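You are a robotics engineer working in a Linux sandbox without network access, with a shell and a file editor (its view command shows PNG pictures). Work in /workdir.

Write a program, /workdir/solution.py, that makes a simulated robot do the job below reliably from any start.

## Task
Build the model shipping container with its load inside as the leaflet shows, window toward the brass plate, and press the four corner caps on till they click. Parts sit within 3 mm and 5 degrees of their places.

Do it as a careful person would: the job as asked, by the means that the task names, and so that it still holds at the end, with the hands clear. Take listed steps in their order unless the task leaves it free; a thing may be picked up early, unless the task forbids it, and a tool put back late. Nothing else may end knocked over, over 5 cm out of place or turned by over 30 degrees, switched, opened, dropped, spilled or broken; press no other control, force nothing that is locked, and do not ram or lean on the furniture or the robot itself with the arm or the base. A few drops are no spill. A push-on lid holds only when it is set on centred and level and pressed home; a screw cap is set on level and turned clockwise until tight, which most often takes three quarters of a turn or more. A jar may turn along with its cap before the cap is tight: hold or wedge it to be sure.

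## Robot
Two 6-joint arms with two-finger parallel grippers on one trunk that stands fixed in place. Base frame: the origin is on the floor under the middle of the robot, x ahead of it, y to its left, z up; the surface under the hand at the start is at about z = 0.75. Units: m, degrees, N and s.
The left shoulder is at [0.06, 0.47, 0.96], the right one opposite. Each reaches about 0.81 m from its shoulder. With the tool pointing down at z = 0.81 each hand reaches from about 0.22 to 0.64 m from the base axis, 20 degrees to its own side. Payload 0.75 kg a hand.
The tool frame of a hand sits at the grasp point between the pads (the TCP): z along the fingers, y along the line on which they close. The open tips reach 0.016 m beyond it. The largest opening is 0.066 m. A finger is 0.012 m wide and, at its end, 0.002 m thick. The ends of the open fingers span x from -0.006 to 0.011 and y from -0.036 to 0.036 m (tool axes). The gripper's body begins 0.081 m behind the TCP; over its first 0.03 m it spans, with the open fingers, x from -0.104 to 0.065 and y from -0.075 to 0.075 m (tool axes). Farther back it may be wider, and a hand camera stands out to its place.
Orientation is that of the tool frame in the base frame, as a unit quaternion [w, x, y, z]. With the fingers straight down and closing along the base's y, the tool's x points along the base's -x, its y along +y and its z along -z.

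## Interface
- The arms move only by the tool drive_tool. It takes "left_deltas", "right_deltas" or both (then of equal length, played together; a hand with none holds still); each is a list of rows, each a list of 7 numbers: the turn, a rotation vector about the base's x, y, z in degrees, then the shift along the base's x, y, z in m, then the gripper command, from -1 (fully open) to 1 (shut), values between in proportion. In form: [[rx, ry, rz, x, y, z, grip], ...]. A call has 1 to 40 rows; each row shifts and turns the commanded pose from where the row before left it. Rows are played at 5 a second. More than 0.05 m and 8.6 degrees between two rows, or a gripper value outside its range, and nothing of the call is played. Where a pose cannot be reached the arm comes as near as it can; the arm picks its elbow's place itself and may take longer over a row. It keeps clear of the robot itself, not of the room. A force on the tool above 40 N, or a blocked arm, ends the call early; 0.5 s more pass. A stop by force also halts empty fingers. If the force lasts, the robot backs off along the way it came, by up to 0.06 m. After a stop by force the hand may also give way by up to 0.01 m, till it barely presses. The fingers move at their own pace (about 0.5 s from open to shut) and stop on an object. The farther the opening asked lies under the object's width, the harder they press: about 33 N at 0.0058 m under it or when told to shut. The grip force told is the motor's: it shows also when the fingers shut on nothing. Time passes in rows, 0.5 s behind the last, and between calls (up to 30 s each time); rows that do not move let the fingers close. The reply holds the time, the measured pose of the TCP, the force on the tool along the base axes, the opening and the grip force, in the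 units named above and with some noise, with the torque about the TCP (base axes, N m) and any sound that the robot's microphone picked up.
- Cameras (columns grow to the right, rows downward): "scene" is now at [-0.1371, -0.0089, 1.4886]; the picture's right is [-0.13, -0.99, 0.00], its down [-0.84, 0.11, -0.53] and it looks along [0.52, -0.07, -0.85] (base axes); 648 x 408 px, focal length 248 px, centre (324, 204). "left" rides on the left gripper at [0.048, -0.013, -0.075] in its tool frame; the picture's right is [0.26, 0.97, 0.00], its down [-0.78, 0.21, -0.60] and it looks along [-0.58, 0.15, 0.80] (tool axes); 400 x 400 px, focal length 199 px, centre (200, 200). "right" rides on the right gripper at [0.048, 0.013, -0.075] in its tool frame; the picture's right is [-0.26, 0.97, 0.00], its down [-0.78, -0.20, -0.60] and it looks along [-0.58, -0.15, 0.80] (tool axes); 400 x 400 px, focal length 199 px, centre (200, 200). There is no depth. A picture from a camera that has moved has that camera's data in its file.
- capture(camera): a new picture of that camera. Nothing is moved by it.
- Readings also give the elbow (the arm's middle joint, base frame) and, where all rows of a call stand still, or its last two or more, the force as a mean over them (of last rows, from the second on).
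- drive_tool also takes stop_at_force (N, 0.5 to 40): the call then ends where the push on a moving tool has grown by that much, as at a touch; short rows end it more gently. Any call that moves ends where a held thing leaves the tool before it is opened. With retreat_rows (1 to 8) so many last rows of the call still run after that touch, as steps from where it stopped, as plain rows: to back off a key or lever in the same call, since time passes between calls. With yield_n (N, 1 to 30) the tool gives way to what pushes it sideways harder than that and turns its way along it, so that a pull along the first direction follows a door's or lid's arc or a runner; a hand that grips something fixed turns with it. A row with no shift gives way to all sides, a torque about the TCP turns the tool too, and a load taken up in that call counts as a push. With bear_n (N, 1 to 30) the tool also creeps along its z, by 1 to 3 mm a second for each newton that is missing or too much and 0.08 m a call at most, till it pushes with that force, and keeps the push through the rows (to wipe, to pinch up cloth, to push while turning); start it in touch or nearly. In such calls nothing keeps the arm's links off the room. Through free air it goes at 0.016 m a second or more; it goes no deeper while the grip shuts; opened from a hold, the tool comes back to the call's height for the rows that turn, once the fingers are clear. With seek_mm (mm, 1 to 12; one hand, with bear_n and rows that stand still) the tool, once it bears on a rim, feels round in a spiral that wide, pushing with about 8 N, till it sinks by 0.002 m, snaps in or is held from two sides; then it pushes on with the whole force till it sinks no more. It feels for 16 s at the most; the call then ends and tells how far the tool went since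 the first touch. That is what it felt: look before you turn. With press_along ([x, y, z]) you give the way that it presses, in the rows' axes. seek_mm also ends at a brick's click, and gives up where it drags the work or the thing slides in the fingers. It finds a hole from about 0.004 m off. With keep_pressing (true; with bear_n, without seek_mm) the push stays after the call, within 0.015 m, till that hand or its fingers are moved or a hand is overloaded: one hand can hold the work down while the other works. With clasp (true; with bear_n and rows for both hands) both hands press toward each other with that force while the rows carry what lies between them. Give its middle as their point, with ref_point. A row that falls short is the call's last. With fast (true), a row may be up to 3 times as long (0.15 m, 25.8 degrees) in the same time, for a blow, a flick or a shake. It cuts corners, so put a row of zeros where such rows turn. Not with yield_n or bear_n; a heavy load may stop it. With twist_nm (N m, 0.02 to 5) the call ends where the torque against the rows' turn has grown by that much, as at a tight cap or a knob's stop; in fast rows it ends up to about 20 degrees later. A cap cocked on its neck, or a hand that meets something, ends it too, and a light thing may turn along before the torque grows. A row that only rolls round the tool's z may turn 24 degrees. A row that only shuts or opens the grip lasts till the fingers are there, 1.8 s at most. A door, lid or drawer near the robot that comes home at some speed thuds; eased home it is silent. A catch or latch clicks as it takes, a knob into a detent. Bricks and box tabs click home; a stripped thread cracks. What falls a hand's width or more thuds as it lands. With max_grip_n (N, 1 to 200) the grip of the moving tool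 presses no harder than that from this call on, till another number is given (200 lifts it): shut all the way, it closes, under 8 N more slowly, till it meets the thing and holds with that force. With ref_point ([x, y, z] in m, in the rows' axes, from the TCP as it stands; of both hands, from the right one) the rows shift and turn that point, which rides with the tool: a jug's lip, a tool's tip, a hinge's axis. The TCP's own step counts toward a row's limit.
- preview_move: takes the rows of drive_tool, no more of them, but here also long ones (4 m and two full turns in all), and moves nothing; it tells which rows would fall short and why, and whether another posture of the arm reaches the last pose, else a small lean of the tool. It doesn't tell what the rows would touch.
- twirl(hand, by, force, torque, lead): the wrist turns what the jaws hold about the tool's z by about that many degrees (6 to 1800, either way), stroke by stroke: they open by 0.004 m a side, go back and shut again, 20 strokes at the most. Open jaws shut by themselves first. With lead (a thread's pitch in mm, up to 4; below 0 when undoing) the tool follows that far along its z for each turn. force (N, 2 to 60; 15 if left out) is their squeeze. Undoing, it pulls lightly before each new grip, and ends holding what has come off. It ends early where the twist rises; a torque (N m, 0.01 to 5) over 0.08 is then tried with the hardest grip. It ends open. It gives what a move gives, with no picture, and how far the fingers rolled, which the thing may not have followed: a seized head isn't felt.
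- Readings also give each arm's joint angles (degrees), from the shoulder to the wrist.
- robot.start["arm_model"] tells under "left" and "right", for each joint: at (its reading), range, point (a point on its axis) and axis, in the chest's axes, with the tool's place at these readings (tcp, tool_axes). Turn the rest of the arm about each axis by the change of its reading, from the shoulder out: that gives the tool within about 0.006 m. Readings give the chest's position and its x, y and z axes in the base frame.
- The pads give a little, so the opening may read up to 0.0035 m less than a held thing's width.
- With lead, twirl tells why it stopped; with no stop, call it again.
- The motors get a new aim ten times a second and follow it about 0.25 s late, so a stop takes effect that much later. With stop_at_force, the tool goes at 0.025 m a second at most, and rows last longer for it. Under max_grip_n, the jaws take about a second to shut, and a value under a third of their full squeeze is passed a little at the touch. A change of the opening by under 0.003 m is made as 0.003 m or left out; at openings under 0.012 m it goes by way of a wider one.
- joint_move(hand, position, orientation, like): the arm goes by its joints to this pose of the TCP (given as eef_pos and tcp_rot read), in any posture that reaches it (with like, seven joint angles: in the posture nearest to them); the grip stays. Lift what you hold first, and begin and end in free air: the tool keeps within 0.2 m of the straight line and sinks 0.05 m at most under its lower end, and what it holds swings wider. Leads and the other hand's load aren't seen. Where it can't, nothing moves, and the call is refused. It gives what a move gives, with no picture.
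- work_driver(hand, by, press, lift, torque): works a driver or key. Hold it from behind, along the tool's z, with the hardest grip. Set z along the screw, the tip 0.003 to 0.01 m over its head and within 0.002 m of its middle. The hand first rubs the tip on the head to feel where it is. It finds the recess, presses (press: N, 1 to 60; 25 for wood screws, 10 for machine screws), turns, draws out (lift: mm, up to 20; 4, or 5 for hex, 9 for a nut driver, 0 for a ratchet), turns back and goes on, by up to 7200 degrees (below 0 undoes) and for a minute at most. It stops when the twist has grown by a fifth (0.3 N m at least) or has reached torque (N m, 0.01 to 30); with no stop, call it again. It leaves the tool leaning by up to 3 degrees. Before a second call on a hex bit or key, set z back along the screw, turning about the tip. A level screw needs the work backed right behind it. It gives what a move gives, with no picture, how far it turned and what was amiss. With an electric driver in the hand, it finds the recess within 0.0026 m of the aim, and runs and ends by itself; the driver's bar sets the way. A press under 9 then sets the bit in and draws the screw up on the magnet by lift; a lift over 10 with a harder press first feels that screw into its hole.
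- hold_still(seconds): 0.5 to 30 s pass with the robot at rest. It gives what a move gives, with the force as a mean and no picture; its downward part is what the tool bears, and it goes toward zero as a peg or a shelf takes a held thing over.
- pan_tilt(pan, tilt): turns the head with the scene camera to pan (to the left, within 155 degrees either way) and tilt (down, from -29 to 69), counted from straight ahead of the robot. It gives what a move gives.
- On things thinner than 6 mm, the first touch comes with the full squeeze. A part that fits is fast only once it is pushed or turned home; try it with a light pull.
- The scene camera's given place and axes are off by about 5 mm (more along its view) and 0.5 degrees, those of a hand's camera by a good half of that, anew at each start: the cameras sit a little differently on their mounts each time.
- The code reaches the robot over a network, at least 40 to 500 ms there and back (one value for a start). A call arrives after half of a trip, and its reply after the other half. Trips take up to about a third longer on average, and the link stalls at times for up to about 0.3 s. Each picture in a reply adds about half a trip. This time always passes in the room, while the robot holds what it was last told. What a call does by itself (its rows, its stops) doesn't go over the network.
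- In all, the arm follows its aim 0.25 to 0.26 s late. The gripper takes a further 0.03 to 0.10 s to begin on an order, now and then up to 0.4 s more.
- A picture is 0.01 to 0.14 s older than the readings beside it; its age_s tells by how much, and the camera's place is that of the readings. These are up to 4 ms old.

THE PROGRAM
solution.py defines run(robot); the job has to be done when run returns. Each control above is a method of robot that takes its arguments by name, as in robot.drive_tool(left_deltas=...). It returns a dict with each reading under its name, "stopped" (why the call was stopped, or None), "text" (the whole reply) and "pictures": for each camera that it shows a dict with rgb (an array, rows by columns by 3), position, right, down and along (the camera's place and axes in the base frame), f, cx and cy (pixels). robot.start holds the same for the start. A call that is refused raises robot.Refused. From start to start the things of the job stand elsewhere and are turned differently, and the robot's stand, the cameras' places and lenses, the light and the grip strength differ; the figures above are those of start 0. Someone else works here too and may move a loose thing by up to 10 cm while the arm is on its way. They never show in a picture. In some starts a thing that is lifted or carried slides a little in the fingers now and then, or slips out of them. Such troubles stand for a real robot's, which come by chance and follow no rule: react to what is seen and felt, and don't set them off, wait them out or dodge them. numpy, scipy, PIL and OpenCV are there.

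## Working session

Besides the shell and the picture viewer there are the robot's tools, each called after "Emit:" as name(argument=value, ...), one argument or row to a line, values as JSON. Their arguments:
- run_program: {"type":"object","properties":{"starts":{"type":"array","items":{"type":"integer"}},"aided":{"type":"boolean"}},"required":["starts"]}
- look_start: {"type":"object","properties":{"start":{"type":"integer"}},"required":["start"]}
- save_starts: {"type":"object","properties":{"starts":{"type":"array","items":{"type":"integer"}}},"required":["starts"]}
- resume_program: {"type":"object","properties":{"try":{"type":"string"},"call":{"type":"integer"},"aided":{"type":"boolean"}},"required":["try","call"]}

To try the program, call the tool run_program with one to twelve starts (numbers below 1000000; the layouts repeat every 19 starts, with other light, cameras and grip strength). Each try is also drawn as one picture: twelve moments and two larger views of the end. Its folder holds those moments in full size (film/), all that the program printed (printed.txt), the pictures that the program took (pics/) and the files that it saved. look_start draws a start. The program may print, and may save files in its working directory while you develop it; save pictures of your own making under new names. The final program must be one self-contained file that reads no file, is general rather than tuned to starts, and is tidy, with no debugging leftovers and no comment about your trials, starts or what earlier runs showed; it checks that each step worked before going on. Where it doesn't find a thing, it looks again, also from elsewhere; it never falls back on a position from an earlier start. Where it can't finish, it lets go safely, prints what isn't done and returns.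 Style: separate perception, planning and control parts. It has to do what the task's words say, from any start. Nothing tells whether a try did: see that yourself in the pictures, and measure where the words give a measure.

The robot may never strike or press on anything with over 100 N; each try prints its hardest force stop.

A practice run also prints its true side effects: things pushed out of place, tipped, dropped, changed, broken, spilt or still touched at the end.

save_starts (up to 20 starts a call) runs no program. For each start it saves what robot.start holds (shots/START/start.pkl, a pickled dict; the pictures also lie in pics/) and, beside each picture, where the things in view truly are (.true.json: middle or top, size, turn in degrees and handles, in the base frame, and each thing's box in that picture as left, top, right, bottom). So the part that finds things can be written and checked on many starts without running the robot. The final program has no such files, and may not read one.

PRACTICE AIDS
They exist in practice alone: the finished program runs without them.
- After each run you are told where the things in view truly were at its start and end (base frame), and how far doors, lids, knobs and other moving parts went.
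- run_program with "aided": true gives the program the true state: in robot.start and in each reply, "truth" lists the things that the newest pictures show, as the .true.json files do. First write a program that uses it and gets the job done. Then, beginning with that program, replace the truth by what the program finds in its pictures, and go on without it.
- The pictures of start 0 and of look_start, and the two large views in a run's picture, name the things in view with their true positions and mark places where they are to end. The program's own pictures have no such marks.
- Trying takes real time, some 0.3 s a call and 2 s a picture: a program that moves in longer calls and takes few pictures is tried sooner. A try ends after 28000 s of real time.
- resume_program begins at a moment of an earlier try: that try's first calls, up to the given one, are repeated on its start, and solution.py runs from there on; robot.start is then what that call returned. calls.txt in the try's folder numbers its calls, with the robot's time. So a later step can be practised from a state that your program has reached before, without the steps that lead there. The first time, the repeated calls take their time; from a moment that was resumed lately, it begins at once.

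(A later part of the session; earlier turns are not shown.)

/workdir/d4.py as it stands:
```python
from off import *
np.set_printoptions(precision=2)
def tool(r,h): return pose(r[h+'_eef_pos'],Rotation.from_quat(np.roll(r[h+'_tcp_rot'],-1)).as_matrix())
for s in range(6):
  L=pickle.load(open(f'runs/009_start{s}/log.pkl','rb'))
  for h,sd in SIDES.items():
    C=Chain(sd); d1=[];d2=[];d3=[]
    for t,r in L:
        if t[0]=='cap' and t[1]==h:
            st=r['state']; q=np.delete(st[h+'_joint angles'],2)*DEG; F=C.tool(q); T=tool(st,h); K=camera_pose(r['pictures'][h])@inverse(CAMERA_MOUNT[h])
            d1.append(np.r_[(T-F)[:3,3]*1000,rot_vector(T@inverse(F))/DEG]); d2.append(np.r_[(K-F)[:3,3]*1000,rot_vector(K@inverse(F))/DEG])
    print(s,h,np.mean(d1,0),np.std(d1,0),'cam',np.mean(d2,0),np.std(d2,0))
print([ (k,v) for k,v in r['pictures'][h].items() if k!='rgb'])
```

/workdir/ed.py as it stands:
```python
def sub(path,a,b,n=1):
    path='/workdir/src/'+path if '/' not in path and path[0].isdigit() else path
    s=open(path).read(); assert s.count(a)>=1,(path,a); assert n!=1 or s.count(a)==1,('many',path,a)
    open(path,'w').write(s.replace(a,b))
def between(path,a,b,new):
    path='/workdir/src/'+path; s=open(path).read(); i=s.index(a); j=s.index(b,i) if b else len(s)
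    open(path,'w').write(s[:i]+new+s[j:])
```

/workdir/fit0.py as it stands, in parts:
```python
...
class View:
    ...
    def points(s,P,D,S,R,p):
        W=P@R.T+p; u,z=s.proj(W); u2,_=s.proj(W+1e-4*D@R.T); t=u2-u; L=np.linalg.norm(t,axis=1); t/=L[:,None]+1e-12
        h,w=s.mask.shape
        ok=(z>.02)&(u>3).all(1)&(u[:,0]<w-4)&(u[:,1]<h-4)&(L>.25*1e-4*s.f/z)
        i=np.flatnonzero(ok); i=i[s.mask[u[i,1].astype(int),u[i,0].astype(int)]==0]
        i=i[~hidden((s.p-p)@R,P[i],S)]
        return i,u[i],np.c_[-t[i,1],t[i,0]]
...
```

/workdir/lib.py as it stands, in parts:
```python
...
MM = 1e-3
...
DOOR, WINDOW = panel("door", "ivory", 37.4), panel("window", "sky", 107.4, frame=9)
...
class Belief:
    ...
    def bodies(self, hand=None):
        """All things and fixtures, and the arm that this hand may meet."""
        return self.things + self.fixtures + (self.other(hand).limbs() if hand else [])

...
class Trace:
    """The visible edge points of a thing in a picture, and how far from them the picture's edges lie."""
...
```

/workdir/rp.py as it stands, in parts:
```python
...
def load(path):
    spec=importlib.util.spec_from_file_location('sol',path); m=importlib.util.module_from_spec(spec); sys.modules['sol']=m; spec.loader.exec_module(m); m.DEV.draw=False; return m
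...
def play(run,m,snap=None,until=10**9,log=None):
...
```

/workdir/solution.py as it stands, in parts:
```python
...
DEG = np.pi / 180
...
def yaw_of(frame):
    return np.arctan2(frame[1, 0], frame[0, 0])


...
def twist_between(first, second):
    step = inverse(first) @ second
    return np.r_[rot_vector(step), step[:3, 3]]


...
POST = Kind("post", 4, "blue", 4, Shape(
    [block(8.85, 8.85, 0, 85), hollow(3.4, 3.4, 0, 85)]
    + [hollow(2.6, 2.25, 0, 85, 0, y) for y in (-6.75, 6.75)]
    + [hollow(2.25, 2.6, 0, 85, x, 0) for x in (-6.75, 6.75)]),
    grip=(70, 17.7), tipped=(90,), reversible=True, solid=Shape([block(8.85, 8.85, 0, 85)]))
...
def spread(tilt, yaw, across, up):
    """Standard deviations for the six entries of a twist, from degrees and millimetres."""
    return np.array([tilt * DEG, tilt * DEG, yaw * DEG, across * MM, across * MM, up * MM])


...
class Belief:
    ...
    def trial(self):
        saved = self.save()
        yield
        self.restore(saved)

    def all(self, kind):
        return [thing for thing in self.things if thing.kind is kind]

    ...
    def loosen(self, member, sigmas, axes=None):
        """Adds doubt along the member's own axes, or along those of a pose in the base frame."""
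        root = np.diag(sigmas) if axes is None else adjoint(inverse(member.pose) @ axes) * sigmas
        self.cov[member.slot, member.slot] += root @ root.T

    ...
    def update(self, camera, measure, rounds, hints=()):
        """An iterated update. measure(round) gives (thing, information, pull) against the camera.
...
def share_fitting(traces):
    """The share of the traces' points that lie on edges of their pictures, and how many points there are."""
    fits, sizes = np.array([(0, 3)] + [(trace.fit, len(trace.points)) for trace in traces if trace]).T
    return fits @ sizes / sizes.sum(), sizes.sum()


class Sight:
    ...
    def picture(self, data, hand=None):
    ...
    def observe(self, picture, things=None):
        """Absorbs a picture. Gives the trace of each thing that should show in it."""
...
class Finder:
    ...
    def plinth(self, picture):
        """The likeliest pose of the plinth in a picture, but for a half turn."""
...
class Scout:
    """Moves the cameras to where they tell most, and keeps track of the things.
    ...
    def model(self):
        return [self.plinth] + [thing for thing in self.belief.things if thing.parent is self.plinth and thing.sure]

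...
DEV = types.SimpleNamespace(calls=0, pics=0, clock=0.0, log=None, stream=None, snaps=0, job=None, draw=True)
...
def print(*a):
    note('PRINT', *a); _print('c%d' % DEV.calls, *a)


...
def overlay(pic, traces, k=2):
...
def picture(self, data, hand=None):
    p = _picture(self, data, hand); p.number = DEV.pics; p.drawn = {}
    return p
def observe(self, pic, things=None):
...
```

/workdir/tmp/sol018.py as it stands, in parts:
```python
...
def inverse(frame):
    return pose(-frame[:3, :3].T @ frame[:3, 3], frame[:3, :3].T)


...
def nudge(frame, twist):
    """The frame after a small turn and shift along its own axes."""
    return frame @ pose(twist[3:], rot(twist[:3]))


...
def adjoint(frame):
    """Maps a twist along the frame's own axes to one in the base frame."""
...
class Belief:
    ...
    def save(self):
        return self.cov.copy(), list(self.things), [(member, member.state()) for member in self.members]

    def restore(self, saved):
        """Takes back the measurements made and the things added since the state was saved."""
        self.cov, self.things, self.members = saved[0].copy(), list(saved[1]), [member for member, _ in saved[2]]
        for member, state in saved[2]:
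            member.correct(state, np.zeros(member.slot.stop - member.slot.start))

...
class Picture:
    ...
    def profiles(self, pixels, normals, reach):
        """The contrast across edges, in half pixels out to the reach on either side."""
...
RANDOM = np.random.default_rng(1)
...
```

```bash
cd /workdir && cat sh.py | head -40; ls runs/019_start24/ov | head -20; grep -n "saw" runs/019_start24/log.txt | head -8; python3 - <<'E'
import cv2,numpy as np
ims=[cv2.imread('runs/019_start24/ov/%03d.jpg'%n) for n in (143,145,146,147)]
cv2.imwrite('tmp/a.png',np.vstack([np.hstack(ims[:2]),np.hstack(ims[2:])]))
E
```

```text
"""sh.py run from to : log lines (no saw) ; sh.py run ov n n n : montage"""
import sys,re
run=sys.argv[1]
if sys.argv[2] in('ov','raw'):
    import cv2,numpy as np,glob
    ns=[int(n) for n in sys.argv[3:]]
    ims=[cv2.resize(cv2.imread(f'runs/{run}/ov/{n:03d}.jpg'),(600,600),interpolation=cv2.INTER_AREA) for n in ns]
    for im,n in zip(ims,ns): cv2.putText(im,str(n),(5,590),0,.8,(255,255,255),2)
    w=3 if len(ims)>4 else 2 if len(ims)==4 else len(ims); ims+=[ims[0]*0]*(-len(ims)%w)
    cv2.imwrite('tmp/a.png',np.vstack([np.hstack(ims[i:i+w]) for i in range(0,len(ims),w)]))
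else:
    a,b=int(sys.argv[2]),int(sys.argv[3]); full=len(sys.argv)>4
    for l in open(f'runs/{run}/log.txt'):
        m=re.match(r'c(\d+) ',l)
        if m and a<=int(m[1])<=b and (full or not re.search(r' saw |moved\?|SNAP',l)): print(re.sub(r' +',' ',l.rstrip())[:170])
143.jpg
144.jpg
145.jpg
146.jpg
147.jpg
148.jpg
149.jpg
150.jpg
151.jpg
152.jpg
153.jpg
154.jpg
155.jpg
156.jpg
157.jpg
158.jpg
159.jpg
160.jpg
161.jpg
162.jpg
1:c553 p143 t1227    saw r plint:0.87/197 long :1.00/23 windo:1.00/78 short:0.92/24 bin:0.84/31 bin:1.00/63 post:0.87/47 marbl:0.98/61 palle:0.91/35 palle:0.88/36 palle:0.91/64 drum:0.81/20 12
3:c555 p144 t1233    saw r plint:0.89/204 long :0.97/29 short:0.95/59 bin:0.58/17 bin:0.90/55 post:0.94/129 post:0.88/197 palle:0.77/9 11
8:c562 p145 t1248    saw r plint:0.89/164 long :1.00/19 windo:0.98/48 short:1.00/45 bin:0.87/16 bin:0.82/22 post:0.94/106 post:0.90/53 palle:0.75/27 11
10:c565 p146 t1257    saw l windo:0.42/112 bin:0.42/36 plint:0.67/172 board:0.47/94 long :0.84/13 short:0.95/64 bin:0.85/113 post:0.81/46 post:0.94/139 palle:0.52/36 11
12:c568 p147 t1267    saw r plint:0.97/249 long :0.89/37 windo:0.88/170 post:0.94/84 post:0.87/98 door:1.00/65 palle:0.87/63 palle:0.91/14 drum:0.91/58 13
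14:c570 p148 t1270    saw r plint:0.96/146 long :0.93/85 windo:0.68/226 post:0.96/111 post:0.92/81 door:1.00/64 marbl:0.98/46 palle:0.95/64 palle:0.96/46 drum:0.84/32 13
20:c574 p149 t1282    saw l cap:0.20/13 3
24:c582 p151 t1311    saw l  3
```

View /workdir/tmp/a.png

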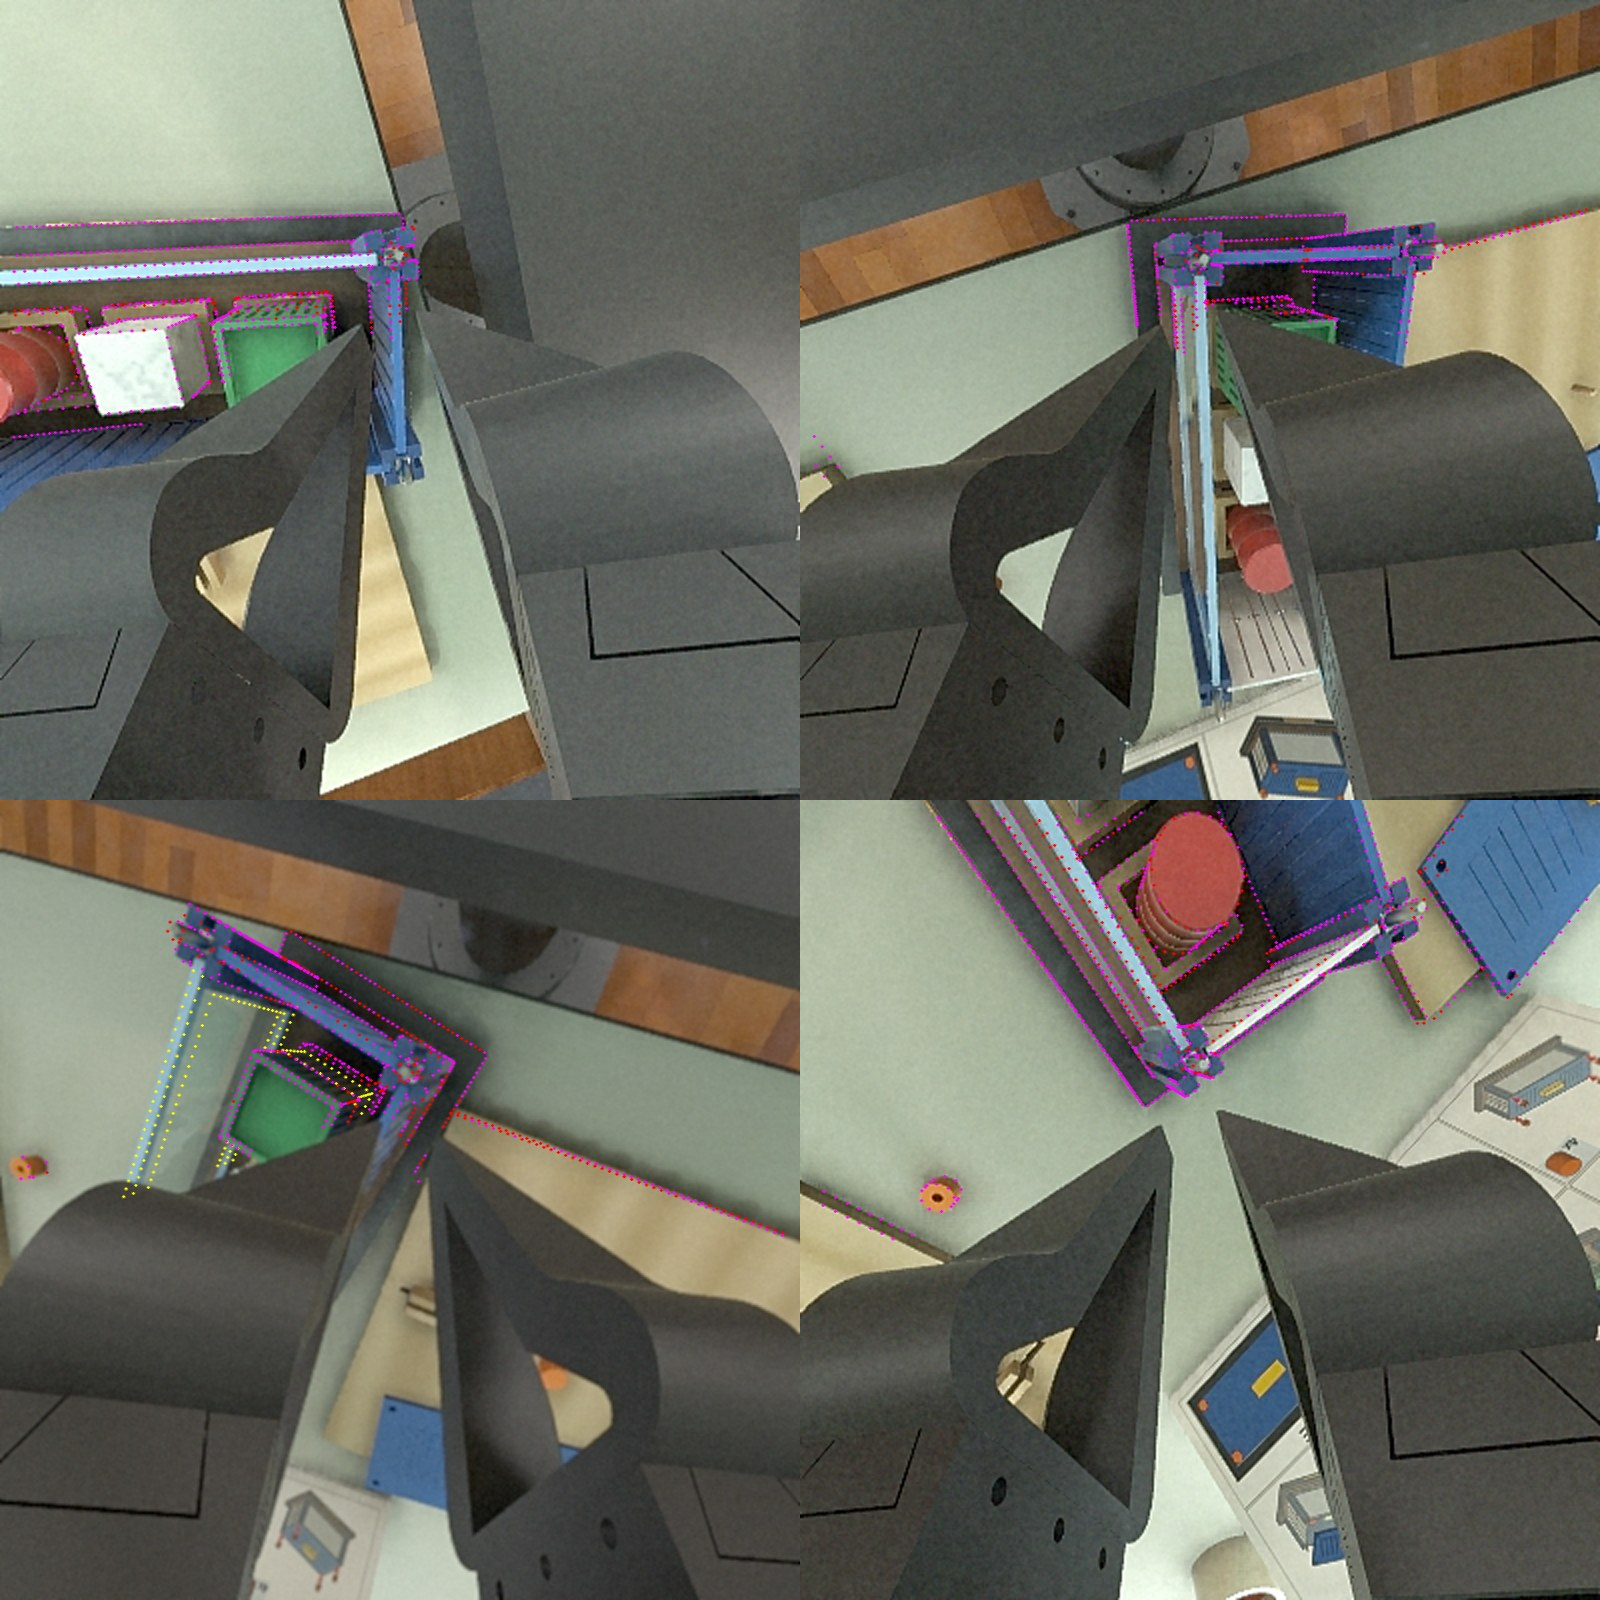

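```bash
cd /workdir; cat rp.py; cat tmp/d4.py
```

```text
"""replay a recorded run through the solution.py that made it (or another file)"""
import os; os.environ['OMP_NUM_THREADS']='1'
import pickle, sys, numpy as np, cv2, importlib.util
np.set_printoptions(suppress=True,linewidth=220,precision=2)
def stream(run):
    out=[]; f=open(f'/workdir/runs/{run}/stream.pkl','rb')
    while True:
        try: out.append(pickle.load(f))
        except EOFError: return out
def load(path):
    spec=importlib.util.spec_from_file_location('sol',path); m=importlib.util.module_from_spec(spec); sys.modules['sol']=m; spec.loader.exec_module(m); m.DEV.draw=False; return m
class Done(BaseException): pass
def pic(p): return dict(p,rgb=cv2.imdecode(p['rgb'],-1))
class Replay:
    class Refused(Exception): pass
    def __init__(self,S,m,until=10**9): self.S={s[0]:s for s in S}; self.m=m; self.start=S[0][3]; self.until=until
    def __getattr__(self,control):
        def call(**kw):
            n=self.m.DEV.calls
            if n>self.until or n not in self.S: raise Done()
            _,c,k,r,t=self.S[n]
            if c!=control: print('diverged at',n,c,control); raise Done()
            return dict(r,pictures={a:pic(p) for a,p in r['pictures'].items()})
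        return call
def play(run,m,snap=None,until=10**9,log=None):
    S=stream(run); robot=m.Recorder(Replay(S,m,until)); m.DEV.log=log; m.snapshot=lambda job:None
    try:
        if snap:
            job,m.DEV.calls,m.DEV.pics,m.RANDOM.bit_generator.state=m.undump(f'/workdir/runs/{run}/snap/{snap:04d}.pkl',robot); m.DEV.job=job
        else:
            job=m.DEV.job=m.Job(robot); job.prepare()
        job.build()
    except Done: pass
    return job
import sys,resource,time; sys.path.insert(0,'/workdir')
from rp import *
import glob
m=load('/workdir/tmp/sol018.py')
snap=int(sorted(glob.glob('/workdir/runs/018_start32/snap/*'))[-1][-8:-4])
class L:
    def write(s,x):
        if ' saw ' not in x: print('%.0fs %dMB'%(time.process_time(),resource.getrusage(0).ru_maxrss/1e3),x.rstrip()[:200])
    def flush(s): pass
job=play('018_start32',m,snap,log=L())
print(time.process_time(),resource.getrusage(0).ru_maxrss/1e3)
```

```bash
cd /workdir && cp solution.py tmp/sol019.py && cp runs/018_start24/snap/0551.pkl runs/019_start24/snap/ && cat > tmp/e1.py <<'E'
import sys; sys.path.insert(0,'/workdir')
from rp import *
m=load('/workdir/tmp/sol019.py'); globals().update({k:v for k,v in vars(m).items() if k[0]!='_' and k not in('load','print')})
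ud=m.undump
def undump2(p,r=None):
    o=ud(p,r); o[0].scout.usual={h:0.85 for h in o[0].arms}; return o
m.undump=undump2
orig=m.Scout.track_plinth
ims=[]
def tp(self,picture):
    things=[t for t in self.belief.things if not isinstance(t.parent,Hand)]
    print('call',m.DEV.calls,picture.hand.name,picture.joints/DEG)
    for sig in (spread(0,.1,.25,0),spread(0,.5,1.5,0),spread(0,2,5,0)):
        with self.belief.trial():
            b=self.plinth.pose
            self.belief.loosen(self.plinth,sig)
            tr=self.sight.observe(picture,things)
            print('   ',np.array(share_fitting(map(tr.get,self.model()))),twist_between(b,self.plinth.pose)/spread(1,1,1,1),np.array([yaw_of(p.local)/DEG for p in self.belief.all(POST)]))
            if m.DEV.calls==565: ims.append(m.overlay(picture,tr.values(),4)[100:900,200:1100])
    return orig(self,picture)
m.Scout.track_plinth=tp
job=play('019_start24',m,551,570)
cv2.imwrite('tmp/a.png',np.hstack([ims[0],ims[2]])[...,::-1])
E
python3 tmp/e1.py
```

```text
call 553 right [ 62.52  35.74  65.18   3.02 100.03 -28.22]
    [  0.91 682.  ] [-0.    0.    0.03  0.17 -0.02  0.  ] [-0.21 -0.41  4.27 -0.6 ]
    [  0.79 675.  ] [ 0.    0.    0.2   3.78  0.06 -0.  ] [-0.21 -0.41  0.85 -0.6 ]
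    [  0.48 868.  ] [-0.    0.   -1.81 -6.06 10.98 -0.  ] [-0.2  -0.41  2.42 -0.6 ]
call 555 right [ 53.5    5.5  122.19  29.71  42.91  46.36]
    [  0.89 702.  ] [ 0.    0.    0.    0.26 -0.1  -0.  ] [-0.21 -0.35  4.54 -0.6 ]
    [  0.57 739.  ] [ 0.    0.    0.67 -3.58  0.05  0.  ] [-0.21 -0.41  4.77 -0.6 ]
    [  0.52 695.  ] [ 0.    0.   -0.16 -4.91 -6.7  -0.  ] [-0.21 -0.41  4.02 -0.6 ]
call 562 right [ 52.62  14.42 100.53  19.33  66.19  42.12]
    [  0.91 503.  ] [-0.    0.   -0.05 -0.12 -0.16  0.  ] [-0.21 -0.27  1.56 -0.6 ]
    [  0.91 513.  ] [ 0.   -0.    0.11 -0.38 -0.39 -0.  ] [-0.21 -0.27  2.6  -0.6 ]
    [  0.59 534.  ] [-0.    0.    0.12 -5.86 -5.66  0.  ] [-0.21 -0.35  6.12 -0.6 ]
call 565 left [57.66 28.93 77.18 21.25 68.69 51.97]
    [  0.72 734.  ] [ 0.   -0.    0.1  -0.1   0.34 -0.  ] [-0.21  1.49  1.5  -0.6 ]
    [  0.68 732.  ] [ 0.    0.    0.42  0.11  0.69 -0.  ] [-0.21  2.35  1.87 -0.6 ]
    [  0.52 692.  ] [ 0.    0.    0.5  -6.07  1.2   0.01] [-0.21 -4.01  1.75 -0.59]
call 568 right [30.96 25.27 83.86 16.82 63.74 52.18]
    [  0.92 841.  ] [ 0.    0.   -0.01  0.14 -0.34 -0.  ] [-0.08  1.51  1.52 -0.52]
    [  0.86 858.  ] [ 0.    0.    0.1   0.85 -0.42 -0.  ] [ 1.15  1.49  1.5  -0.54]
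    [  0.88 858.  ] [ 0.    0.    0.11  0.73 -0.45 -0.  ] [ 1.3   1.49  1.5  -0.51]
call 570 right [37.58 38.23 61.14 14.1  71.1  62.51]
    [  0.88 904.  ] [ 0.    0.   -0.08  0.06  0.19  0.  ] [-0.56  1.52  1.53 -0.92]
    [  0.86 897.  ] [ 0.   -0.   -0.45 -0.28  0.72 -0.  ] [ 0.09  1.51  1.52 -0.63]
    [  0.66 918.  ] [ 0.    0.   -0.52 -2.36  0.79 -0.  ] [-0.08  1.51  1.52 -4.53]
```

View /workdir/tmp/a.png

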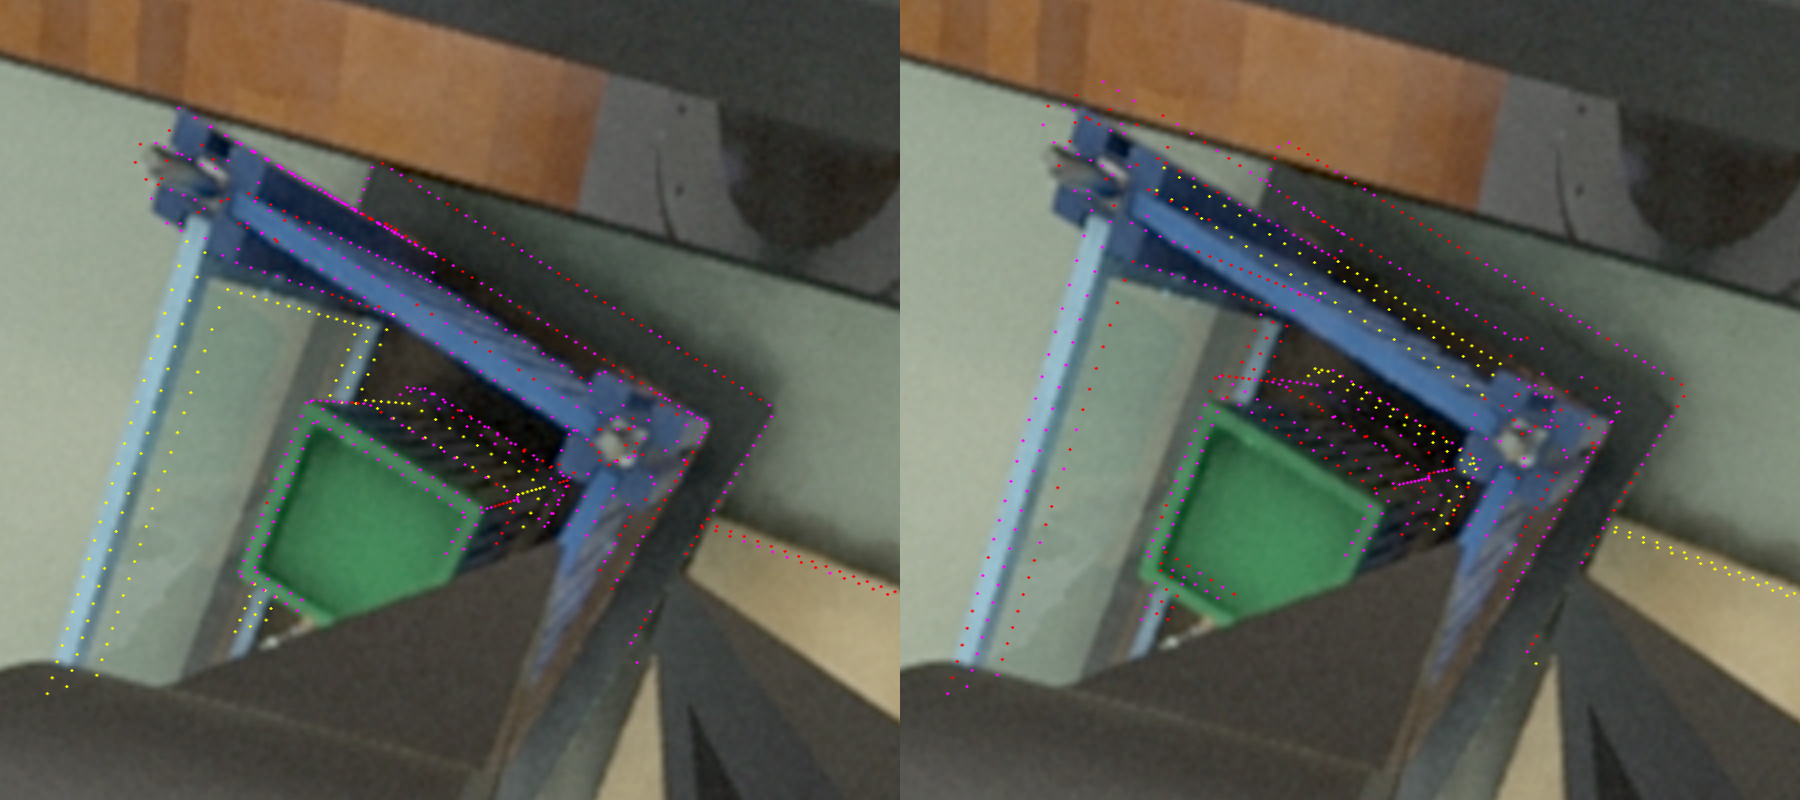

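```bash
cd /workdir && grep -n "def track_plinth" -A16 tmp/sol018.py && cat > tmp/e2.py <<'E'
import sys,time; sys.path.insert(0,'/workdir')
from rp import *
m=load('/workdir/tmp/sol018.py'); globals().update({k:v for k,v in vars(m).items() if k[0]!='_' and k not in('load','print')})
R=np.random.default_rng(0)
def align(self, picture, base, things, sigmas):
    traces = self.traces(picture, things)
    if not traces: return np.zeros(6)
    rows = np.vstack([t.rows @ adjoint(inverse(t.thing.pose) @ base.pose) for t in traces]) * sigmas
    pixels, normals = (np.vstack([getattr(t, n) for t in traces]) for n in ("pixels", "normals"))
    reach = 30
    steps, contrast, level = picture.profiles(pixels, normals, reach)
    clear = np.float32(contrast / (0.02 + 0.06 * level[:, None]))
    crest = (clear >= cv2.dilate(clear, np.ones((1, 3)))) * np.clip(1.5 * clear - 0.5, 0, 1)
    best, step = np.zeros((1, 6)), 1.0
    for blur, count, keep, shrink in (4, 4000, 40, .12), (2, 2000, 12, .04), (1.2, 600, 1, 0):
        field = cv2.GaussianBlur(np.float32(crest), (0, 1), blur).clip(max=0.4 / blur)
        tries = np.vstack([best, best[np.arange(count) % len(best)] + step * R.standard_normal((count, 6))])
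        index = np.int32(2 * (tries @ rows.T + reach) + 0.5).clip(0, len(steps) - 1)
        score = field[np.arange(len(rows)), index].mean(1) * blur / 0.4 - 0.004 * (tries[:, sigmas > 0] ** 2).sum(1)
        best, step = tries[np.argsort(-score)[:keep]], shrink
    return best[0] * sigmas
orig=m.Scout.track_plinth
def tp(self,picture):
    things=[t for t in self.belief.things if not isinstance(t.parent,Hand)]
    st=m.RANDOM.bit_generator.state; out=[]
    for mode in 0,1,2:
        saved=self.belief.save(); b=self.plinth.pose; t0=time.process_time()
        if mode==2: self.plinth.local=nudge(b,R.standard_normal(6)*spread(0,1.5,4,0))
        if mode: 
            self.plinth.local=nudge(self.plinth.local,align(self.sight,picture,self.plinth,self.model(),spread(0,1.5,5,0)))
        t1=time.process_time()-t0
        self.belief.loosen(self.plinth,spread(0,.15,.35,0) if mode else spread(0,.1,.25,0))
        tr=self.sight.observe(picture,things)
        out.append(np.r_[share_fitting(map(tr.get,self.model())),(twist_between(b,self.plinth.pose)/spread(1,1,1,1))[2:5]])
        self.belief.restore(saved)
    print(m.DEV.calls,picture.hand.name[0],len(self.model()),' | '.join('%.2f %4d %5.2f %5.1f %5.1f'%tuple(o) for o in out),'%.2f'%t1)
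    m.RANDOM.bit_generator.state=st
    return orig(self,picture)
m.Scout.track_plinth=tp
job=play(sys.argv[1],m,int(sys.argv[2]),int(sys.argv[3]))
E
python3 tmp/e2.py 018_start24 313 741 > tmp/e24.txt & python3 tmp/e2.py 018_start23 $(ls runs/018_start23/snap | sed -n 7p | cut -c1-4) 900 > tmp/e23.txt; wait; cat tmp/e24.txt | awk 'NR%2==0 || $4<0.82'
```

```text
2391:    def track_plinth(self, picture):
2392-        """Absorbs a picture of the model, which may have been pushed a little, or moved. Gives the traces."""
2393-        things, saved = [thing for thing in self.belief.things if not isinstance(thing.parent, Hand)], self.belief.save()
2394-        for sigmas in spread(0, 0.1, 0.25, 0), spread(0, 2, 5, 0):
2395-            self.belief.loosen(self.plinth, sigmas)
2396-            traces = self.sight.observe(picture, things)
2397-            fit, count = share_fitting(map(traces.get, self.model()))
2398-            if (Sight.GOOD - fit) * count < 12:
2399-                for thing, trace in traces.items():
2400-                    thing.missed = 0 if trace.fit > Sight.GOOD else thing.missed + (len(trace.points) > 30)
2401-                return traces
2402-            self.belief.restore(saved)
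2403-        raise Moved("the model has been moved")
2404-
2405-    def watch(self, thing, eyes):
2406-        """Measures the model and a held part, which may have slid in the fingers, by the cameras of those hands."""
2407-        pictures = [self.snap(hand) for hand in eyes]
326 r 9 0.95  346 -0.06   0.3  -0.3 | 0.95  341 -0.42   0.5  -1.1 | 0.96  342 -0.37   0.5  -1.0 0.03
334 r 9 0.96  332 -0.03   0.2  -0.3 | 0.94  326 -0.31   0.3  -0.9 | 0.95  327 -0.21   0.3  -0.7 0.03
342 r 9 0.95  325  0.04   0.3  -0.3 | 0.94  320 -0.21   0.5  -0.8 | 0.94  320 -0.22   0.4  -0.9 0.03
356 l 9 0.80  708 -0.06  -0.3   0.2 | 0.81  712 -0.18  -0.6   0.3 | 0.81  717 -0.16  -0.8   0.4 0.06
368 r 10 0.88  891 -0.15   0.0  -0.1 | 0.88  899 -0.09   0.3  -0.6 | 0.88  897 -0.21   0.4  -0.5 0.06
376 r 10 0.86  861 -0.07   0.0  -0.1 | 0.86  884 -0.06   0.2  -0.5 | 0.86  882  0.10   0.3  -0.7 0.08
384 r 10 0.87  879 -0.07  -0.1  -0.1 | 0.86  881  0.09   0.0  -0.5 | 0.84  883  0.24   0.0  -0.8 0.08
393 r 10 0.91  556 -0.05   0.1   0.0 | 0.92  563 -0.08   0.3  -0.4 | 0.92  563 -0.11   0.5  -0.4 0.05
409 l 11 0.88  600 -0.06  -0.1   0.1 | 0.88  599 -0.03  -0.5  -0.5 | 0.88  600 -0.02  -0.6  -0.5 0.06
417 l 11 0.87  575 -0.05   0.1   0.2 | 0.87  574 -0.10   0.1   0.2 | 0.87  575 -0.03   0.1   0.2 0.05
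420 l 11 0.85  573 -0.10  -0.0   0.3 | 0.85  573 -0.15  -0.0   0.4 | 0.85  573 -0.13  -0.0   0.4 0.06
444 l 12 0.85 1062  0.01  -0.2  -0.1 | 0.86 1068 -0.03  -0.4  -0.2 | 0.85 1072 -0.01  -0.7  -0.1 0.10
452 l 12 0.86 1089  0.01   0.1   0.1 | 0.86 1091 -0.03   0.3  -0.2 | 0.86 1091 -0.04   0.2  -0.1 0.09
460 l 12 0.84 1074 -0.03  -0.1   0.1 | 0.84 1078 -0.05  -0.2  -0.0 | 0.84 1075 -0.04  -0.1  -0.0 0.09
468 l 12 0.84  994 -0.06  -0.1   0.1 | 0.83  994 -0.10  -0.2   0.3 | 0.84  998 -0.13  -0.1   0.2 0.08
483 l 13 0.76  996  0.02  -0.1   0.0 | 0.76  985 -0.03  -0.3  -0.5 | 0.77  997  0.01  -0.5  -0.2 0.10
491 l 13 0.78  909  0.03  -0.1   0.1 | 0.76  914  0.02  -0.1  -0.1 | 0.77  913  0.04  -0.2   0.0 0.09
512 r 14 0.92  651 -0.04   0.2  -0.1 | 0.92  652 -0.12   0.3  -0.2 | 0.92  654 -0.03   0.5  -0.1 0.06
515 r 14 0.92  657 -0.07   0.1   0.1 | 0.92  658 -0.10   0.3   0.1 | 0.93  655 -0.06   0.2   0.0 0.06
524 r 14 0.96  795  0.05  -0.1   0.1 | 0.96  795  0.05  -0.2  -0.1 | 0.96  795  0.01  -0.1  -0.0 0.08
537 l 15 0.75  585 -0.06  -0.1  -0.1 | 0.77  583 -0.23  -0.1  -0.1 | 0.78  583 -0.13  -0.1  -0.2 0.05
543 l 15 0.80  569 -0.00  -0.1   0.2 | 0.80  571 -0.09  -0.1   0.2 | 0.80  574 -0.05  -0.2   0.2 0.05
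563 l 16 0.00    3 -0.00  -0.0   0.0 | 0.00    3 -0.00  -0.0   0.0 | 0.00    3 -0.95  -8.1   6.6 0.02
563 r 16 0.80  812  0.02  -0.0   0.0 | 0.80  815  0.07   0.4   0.0 | 0.80  813  0.13   0.5  -0.1 0.08
571 l 16 0.00    3 -0.00  -0.0   0.0 | 0.00    3 -0.00  -0.0   0.0 | 0.00    3  4.11   3.1  -5.1 0.02
571 r 16 0.79  596  0.03  -0.2  -0.3 | 0.79  599 -0.00  -0.1  -0.3 | 0.73  551  1.77   0.1   3.1 0.06
579 l 16 0.00    3 -0.00  -0.0   0.0 | 0.00    3 -0.00  -0.0   0.0 | 0.00    3 -1.50  -2.9  -5.0 0.01
579 r 16 0.79  638  0.00  -0.1  -0.0 | 0.78  646  0.02  -0.0  -0.1 | 0.76  643  0.77   0.0   2.4 0.06
590 l 16 0.00    3  0.00  -0.1  -0.0 | 0.00    3  0.00  -0.1  -0.0 | 0.00    3 -0.55  -6.4   0.3 0.02
591 r 16 0.81  397 -0.04   0.3  -0.3 | 0.84  378 -0.06   0.5  -0.6 | 0.76  328 -2.13   1.0  -3.8 0.05
605 r 17 0.88 1017  0.03  -0.0  -0.1 | 0.87 1017  0.04  -0.1  -0.6 | 0.87 1018  0.09   0.1  -0.5 0.09
605 l 17 0.74  630  0.02  -0.3   0.2 | 0.74  633 -0.04  -0.3  -0.2 | 0.74  630  0.21  -0.2   0.6 0.07
609 r 17 0.83  998 -0.01   0.2  -0.2 | 0.83  993  0.03   0.5  -0.4 | 0.83  992 -0.00   0.5  -0.4 0.09
609 l 17 0.74  624  0.02  -0.1   0.1 | 0.74  625 -0.03  -0.1  -0.2 | 0.74  624  0.09  -0.1   0.2 0.06
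628 l 18 0.80  741  0.05  -0.0   0.0 | 0.78  748 -0.11  -0.9   0.2 | 0.81  752 -0.28  -1.4   0.6 0.07
636 l 18 0.84  671  0.04   0.0   0.2 | 0.87  678 -0.15  -1.0   0.1 | 0.85  679 -0.05  -0.8   0.1 0.06
654 r 19 0.89  581  0.13   0.0  -0.1 | 0.93  576  0.48  -0.5  -1.0 | 0.91  582  0.41  -0.1  -0.7 0.06
662 r 19 0.90  523  0.15  -0.0  -0.3 | 0.92  519  0.07  -0.1  -0.5 | 0.94  517  0.22  -0.3  -0.8 0.05
670 r 19 0.91  521 -0.01  -0.0  -0.1 | 0.92  519 -0.07  -0.0  -0.1 | 0.92  518 -0.07  -0.0  -0.1 0.06
694 r 20 0.00    3 -0.00   0.0  -0.0 | 0.00    3 -0.00   0.0  -0.0 | 0.00    3 -1.99  -0.4   3.0 0.00
694 l 20 0.00    3  0.00   0.0   0.0 | 0.00    3  0.00   0.0   0.0 | 0.00    3  1.05  -4.8  -4.4 0.00
708 r 20 0.90  167 -0.01   0.2  -0.0 | 0.97  166  0.89  -1.8  -0.4 | 0.95  165  0.80  -1.9  -0.3 0.03
712 r 20 0.92  232  0.06   0.1   0.1 | 0.92  153  0.07  -1.7  -0.2 | 0.93  152  0.14  -1.7  -0.3 0.03
```

```bash
cd /workdir && awk '$4<0.75 && $5>3' tmp/e23.txt | head -30; echo; awk '$5>100{n++; if ($16<$4-0.05) b++; if ($10>$4+0.05) g++} END{print n,b,g}' tmp/e23.txt; awk '$5>100{n++; if ($16<$4-0.05) b++; if ($10>$4+0.05) g++} END{print n,b,g}' tmp/e24.txt; sed -e "s#sol018#sol019#" -e "s#^job=play#ud=m.undump\ndef u2(p,r=None):\n    o=ud(p,r); o[0].scout.usual={h:0.85 for h in o[0].arms}; return o\nm.undump=u2\njob=play#" tmp/e2.py > tmp/e3.py; python3 tmp/e3.py 019_start24 551 590
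```

```text
78 1 
65 2 1
553 r 16 0.91  682  0.03   0.2  -0.0 | 0.91  681 -0.00   0.6  -0.3 | 0.90  680  0.05   0.7  -0.2 0.07
555 r 16 0.89  702  0.00   0.3  -0.1 | 0.88  698  0.03   0.4  -0.3 | 0.89  697 -0.12   0.5  -0.8 0.07
562 r 16 0.91  503 -0.05  -0.1  -0.2 | 0.91  501 -0.18  -0.0  -0.6 | 0.90  499 -0.44   0.0  -1.3 0.05
565 l 16 0.72  734  0.10  -0.1   0.3 | 0.73  736 -0.11  -0.1  -0.1 | 0.73  737 -0.18  -0.2  -0.3 0.07
568 r 16 0.92  841 -0.01   0.1  -0.3 | 0.91  882  0.10   0.0  -0.8 | 0.91  880  0.08   0.1  -0.7 0.07
570 r 16 0.88  904 -0.08   0.1   0.2 | 0.89  906 -0.26   0.0   0.6 | 0.90  904 -0.30   0.1   0.6 0.09
582 l 16 0.00    3  0.00  -0.0  -0.0 | 0.00    3  0.00  -0.0  -0.0 | 0.00    3  0.86   4.1   2.6 0.02
582 r 16 0.82  792  0.06  -0.1  -0.1 | 0.83  794  0.08  -0.0  -0.1 | 0.83  793  0.02  -0.1  -0.2 0.09
590 l 16 0.00    3 -0.00  -0.0   0.0 | 0.00    3 -0.00  -0.0   0.0 | 0.00    3  1.08  -3.0  -0.8 0.02
590 r 16 0.80  684  0.01  -0.1  -0.0 | 0.80  682  0.00  -0.1  -0.0 | 0.81  683 -0.00  -0.1  -0.0 0.07
```

```bash
cd /workdir && cat > tmp/e4.py <<'E'
import sys; sys.path.insert(0,'/workdir')
from rp import *
m=load('/workdir/tmp/sol019.py'); globals().update({k:v for k,v in vars(m).items() if k[0]!='_' and k not in('load','print')})
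ud=m.undump
def undump2(p,r=None):
    o=ud(p,r); o[0].scout.usual={h:0.85 for h in o[0].arms}; return o
m.undump=undump2
orig=m.Scout.track_plinth
def tp(self,picture):
    if m.DEV.calls in(553,565):
      for post in self.belief.all(POST)+self.belief.all(WINDOW):
        t0=Trace(picture,post,[]); 
        if len(t0.points)<5: continue
        print(m.DEV.calls,post.kind.name,post.local[:3,3]/MM,len(t0.points),(t0.points[:,2]>0.083).sum(),[(getattr(getattr(o,'kind',None),'name','fix'),len(Trace(picture,post,[o]).points)) for o in self.belief.bodies(picture.hand) if len(Trace(picture,post,[o]).points)<len(t0.points)])
    return orig(self,picture)
m.Scout.track_plinth=tp
job=play('019_start24',m,551,566)
E
python3 tmp/e4.py
```

```text
553 post [-112.83  -43.29   23.03] 51 36 [('plinth', 50), ('window', 48)]
553 window [  1.03 -42.06  22.93] 79 79 [('post', 78)]
565 post [-112.54   42.87   22.77] 47 36 [('plinth', 46)]
565 post [-112.73  -43.15   23.06] 167 33 [('plinth', 162), ('window', 166), ('short wall', 145)]
565 window [  1.04 -42.09  22.93] 192 50 [('short wall', 177), ('bin', 152), ('post', 152)]
```

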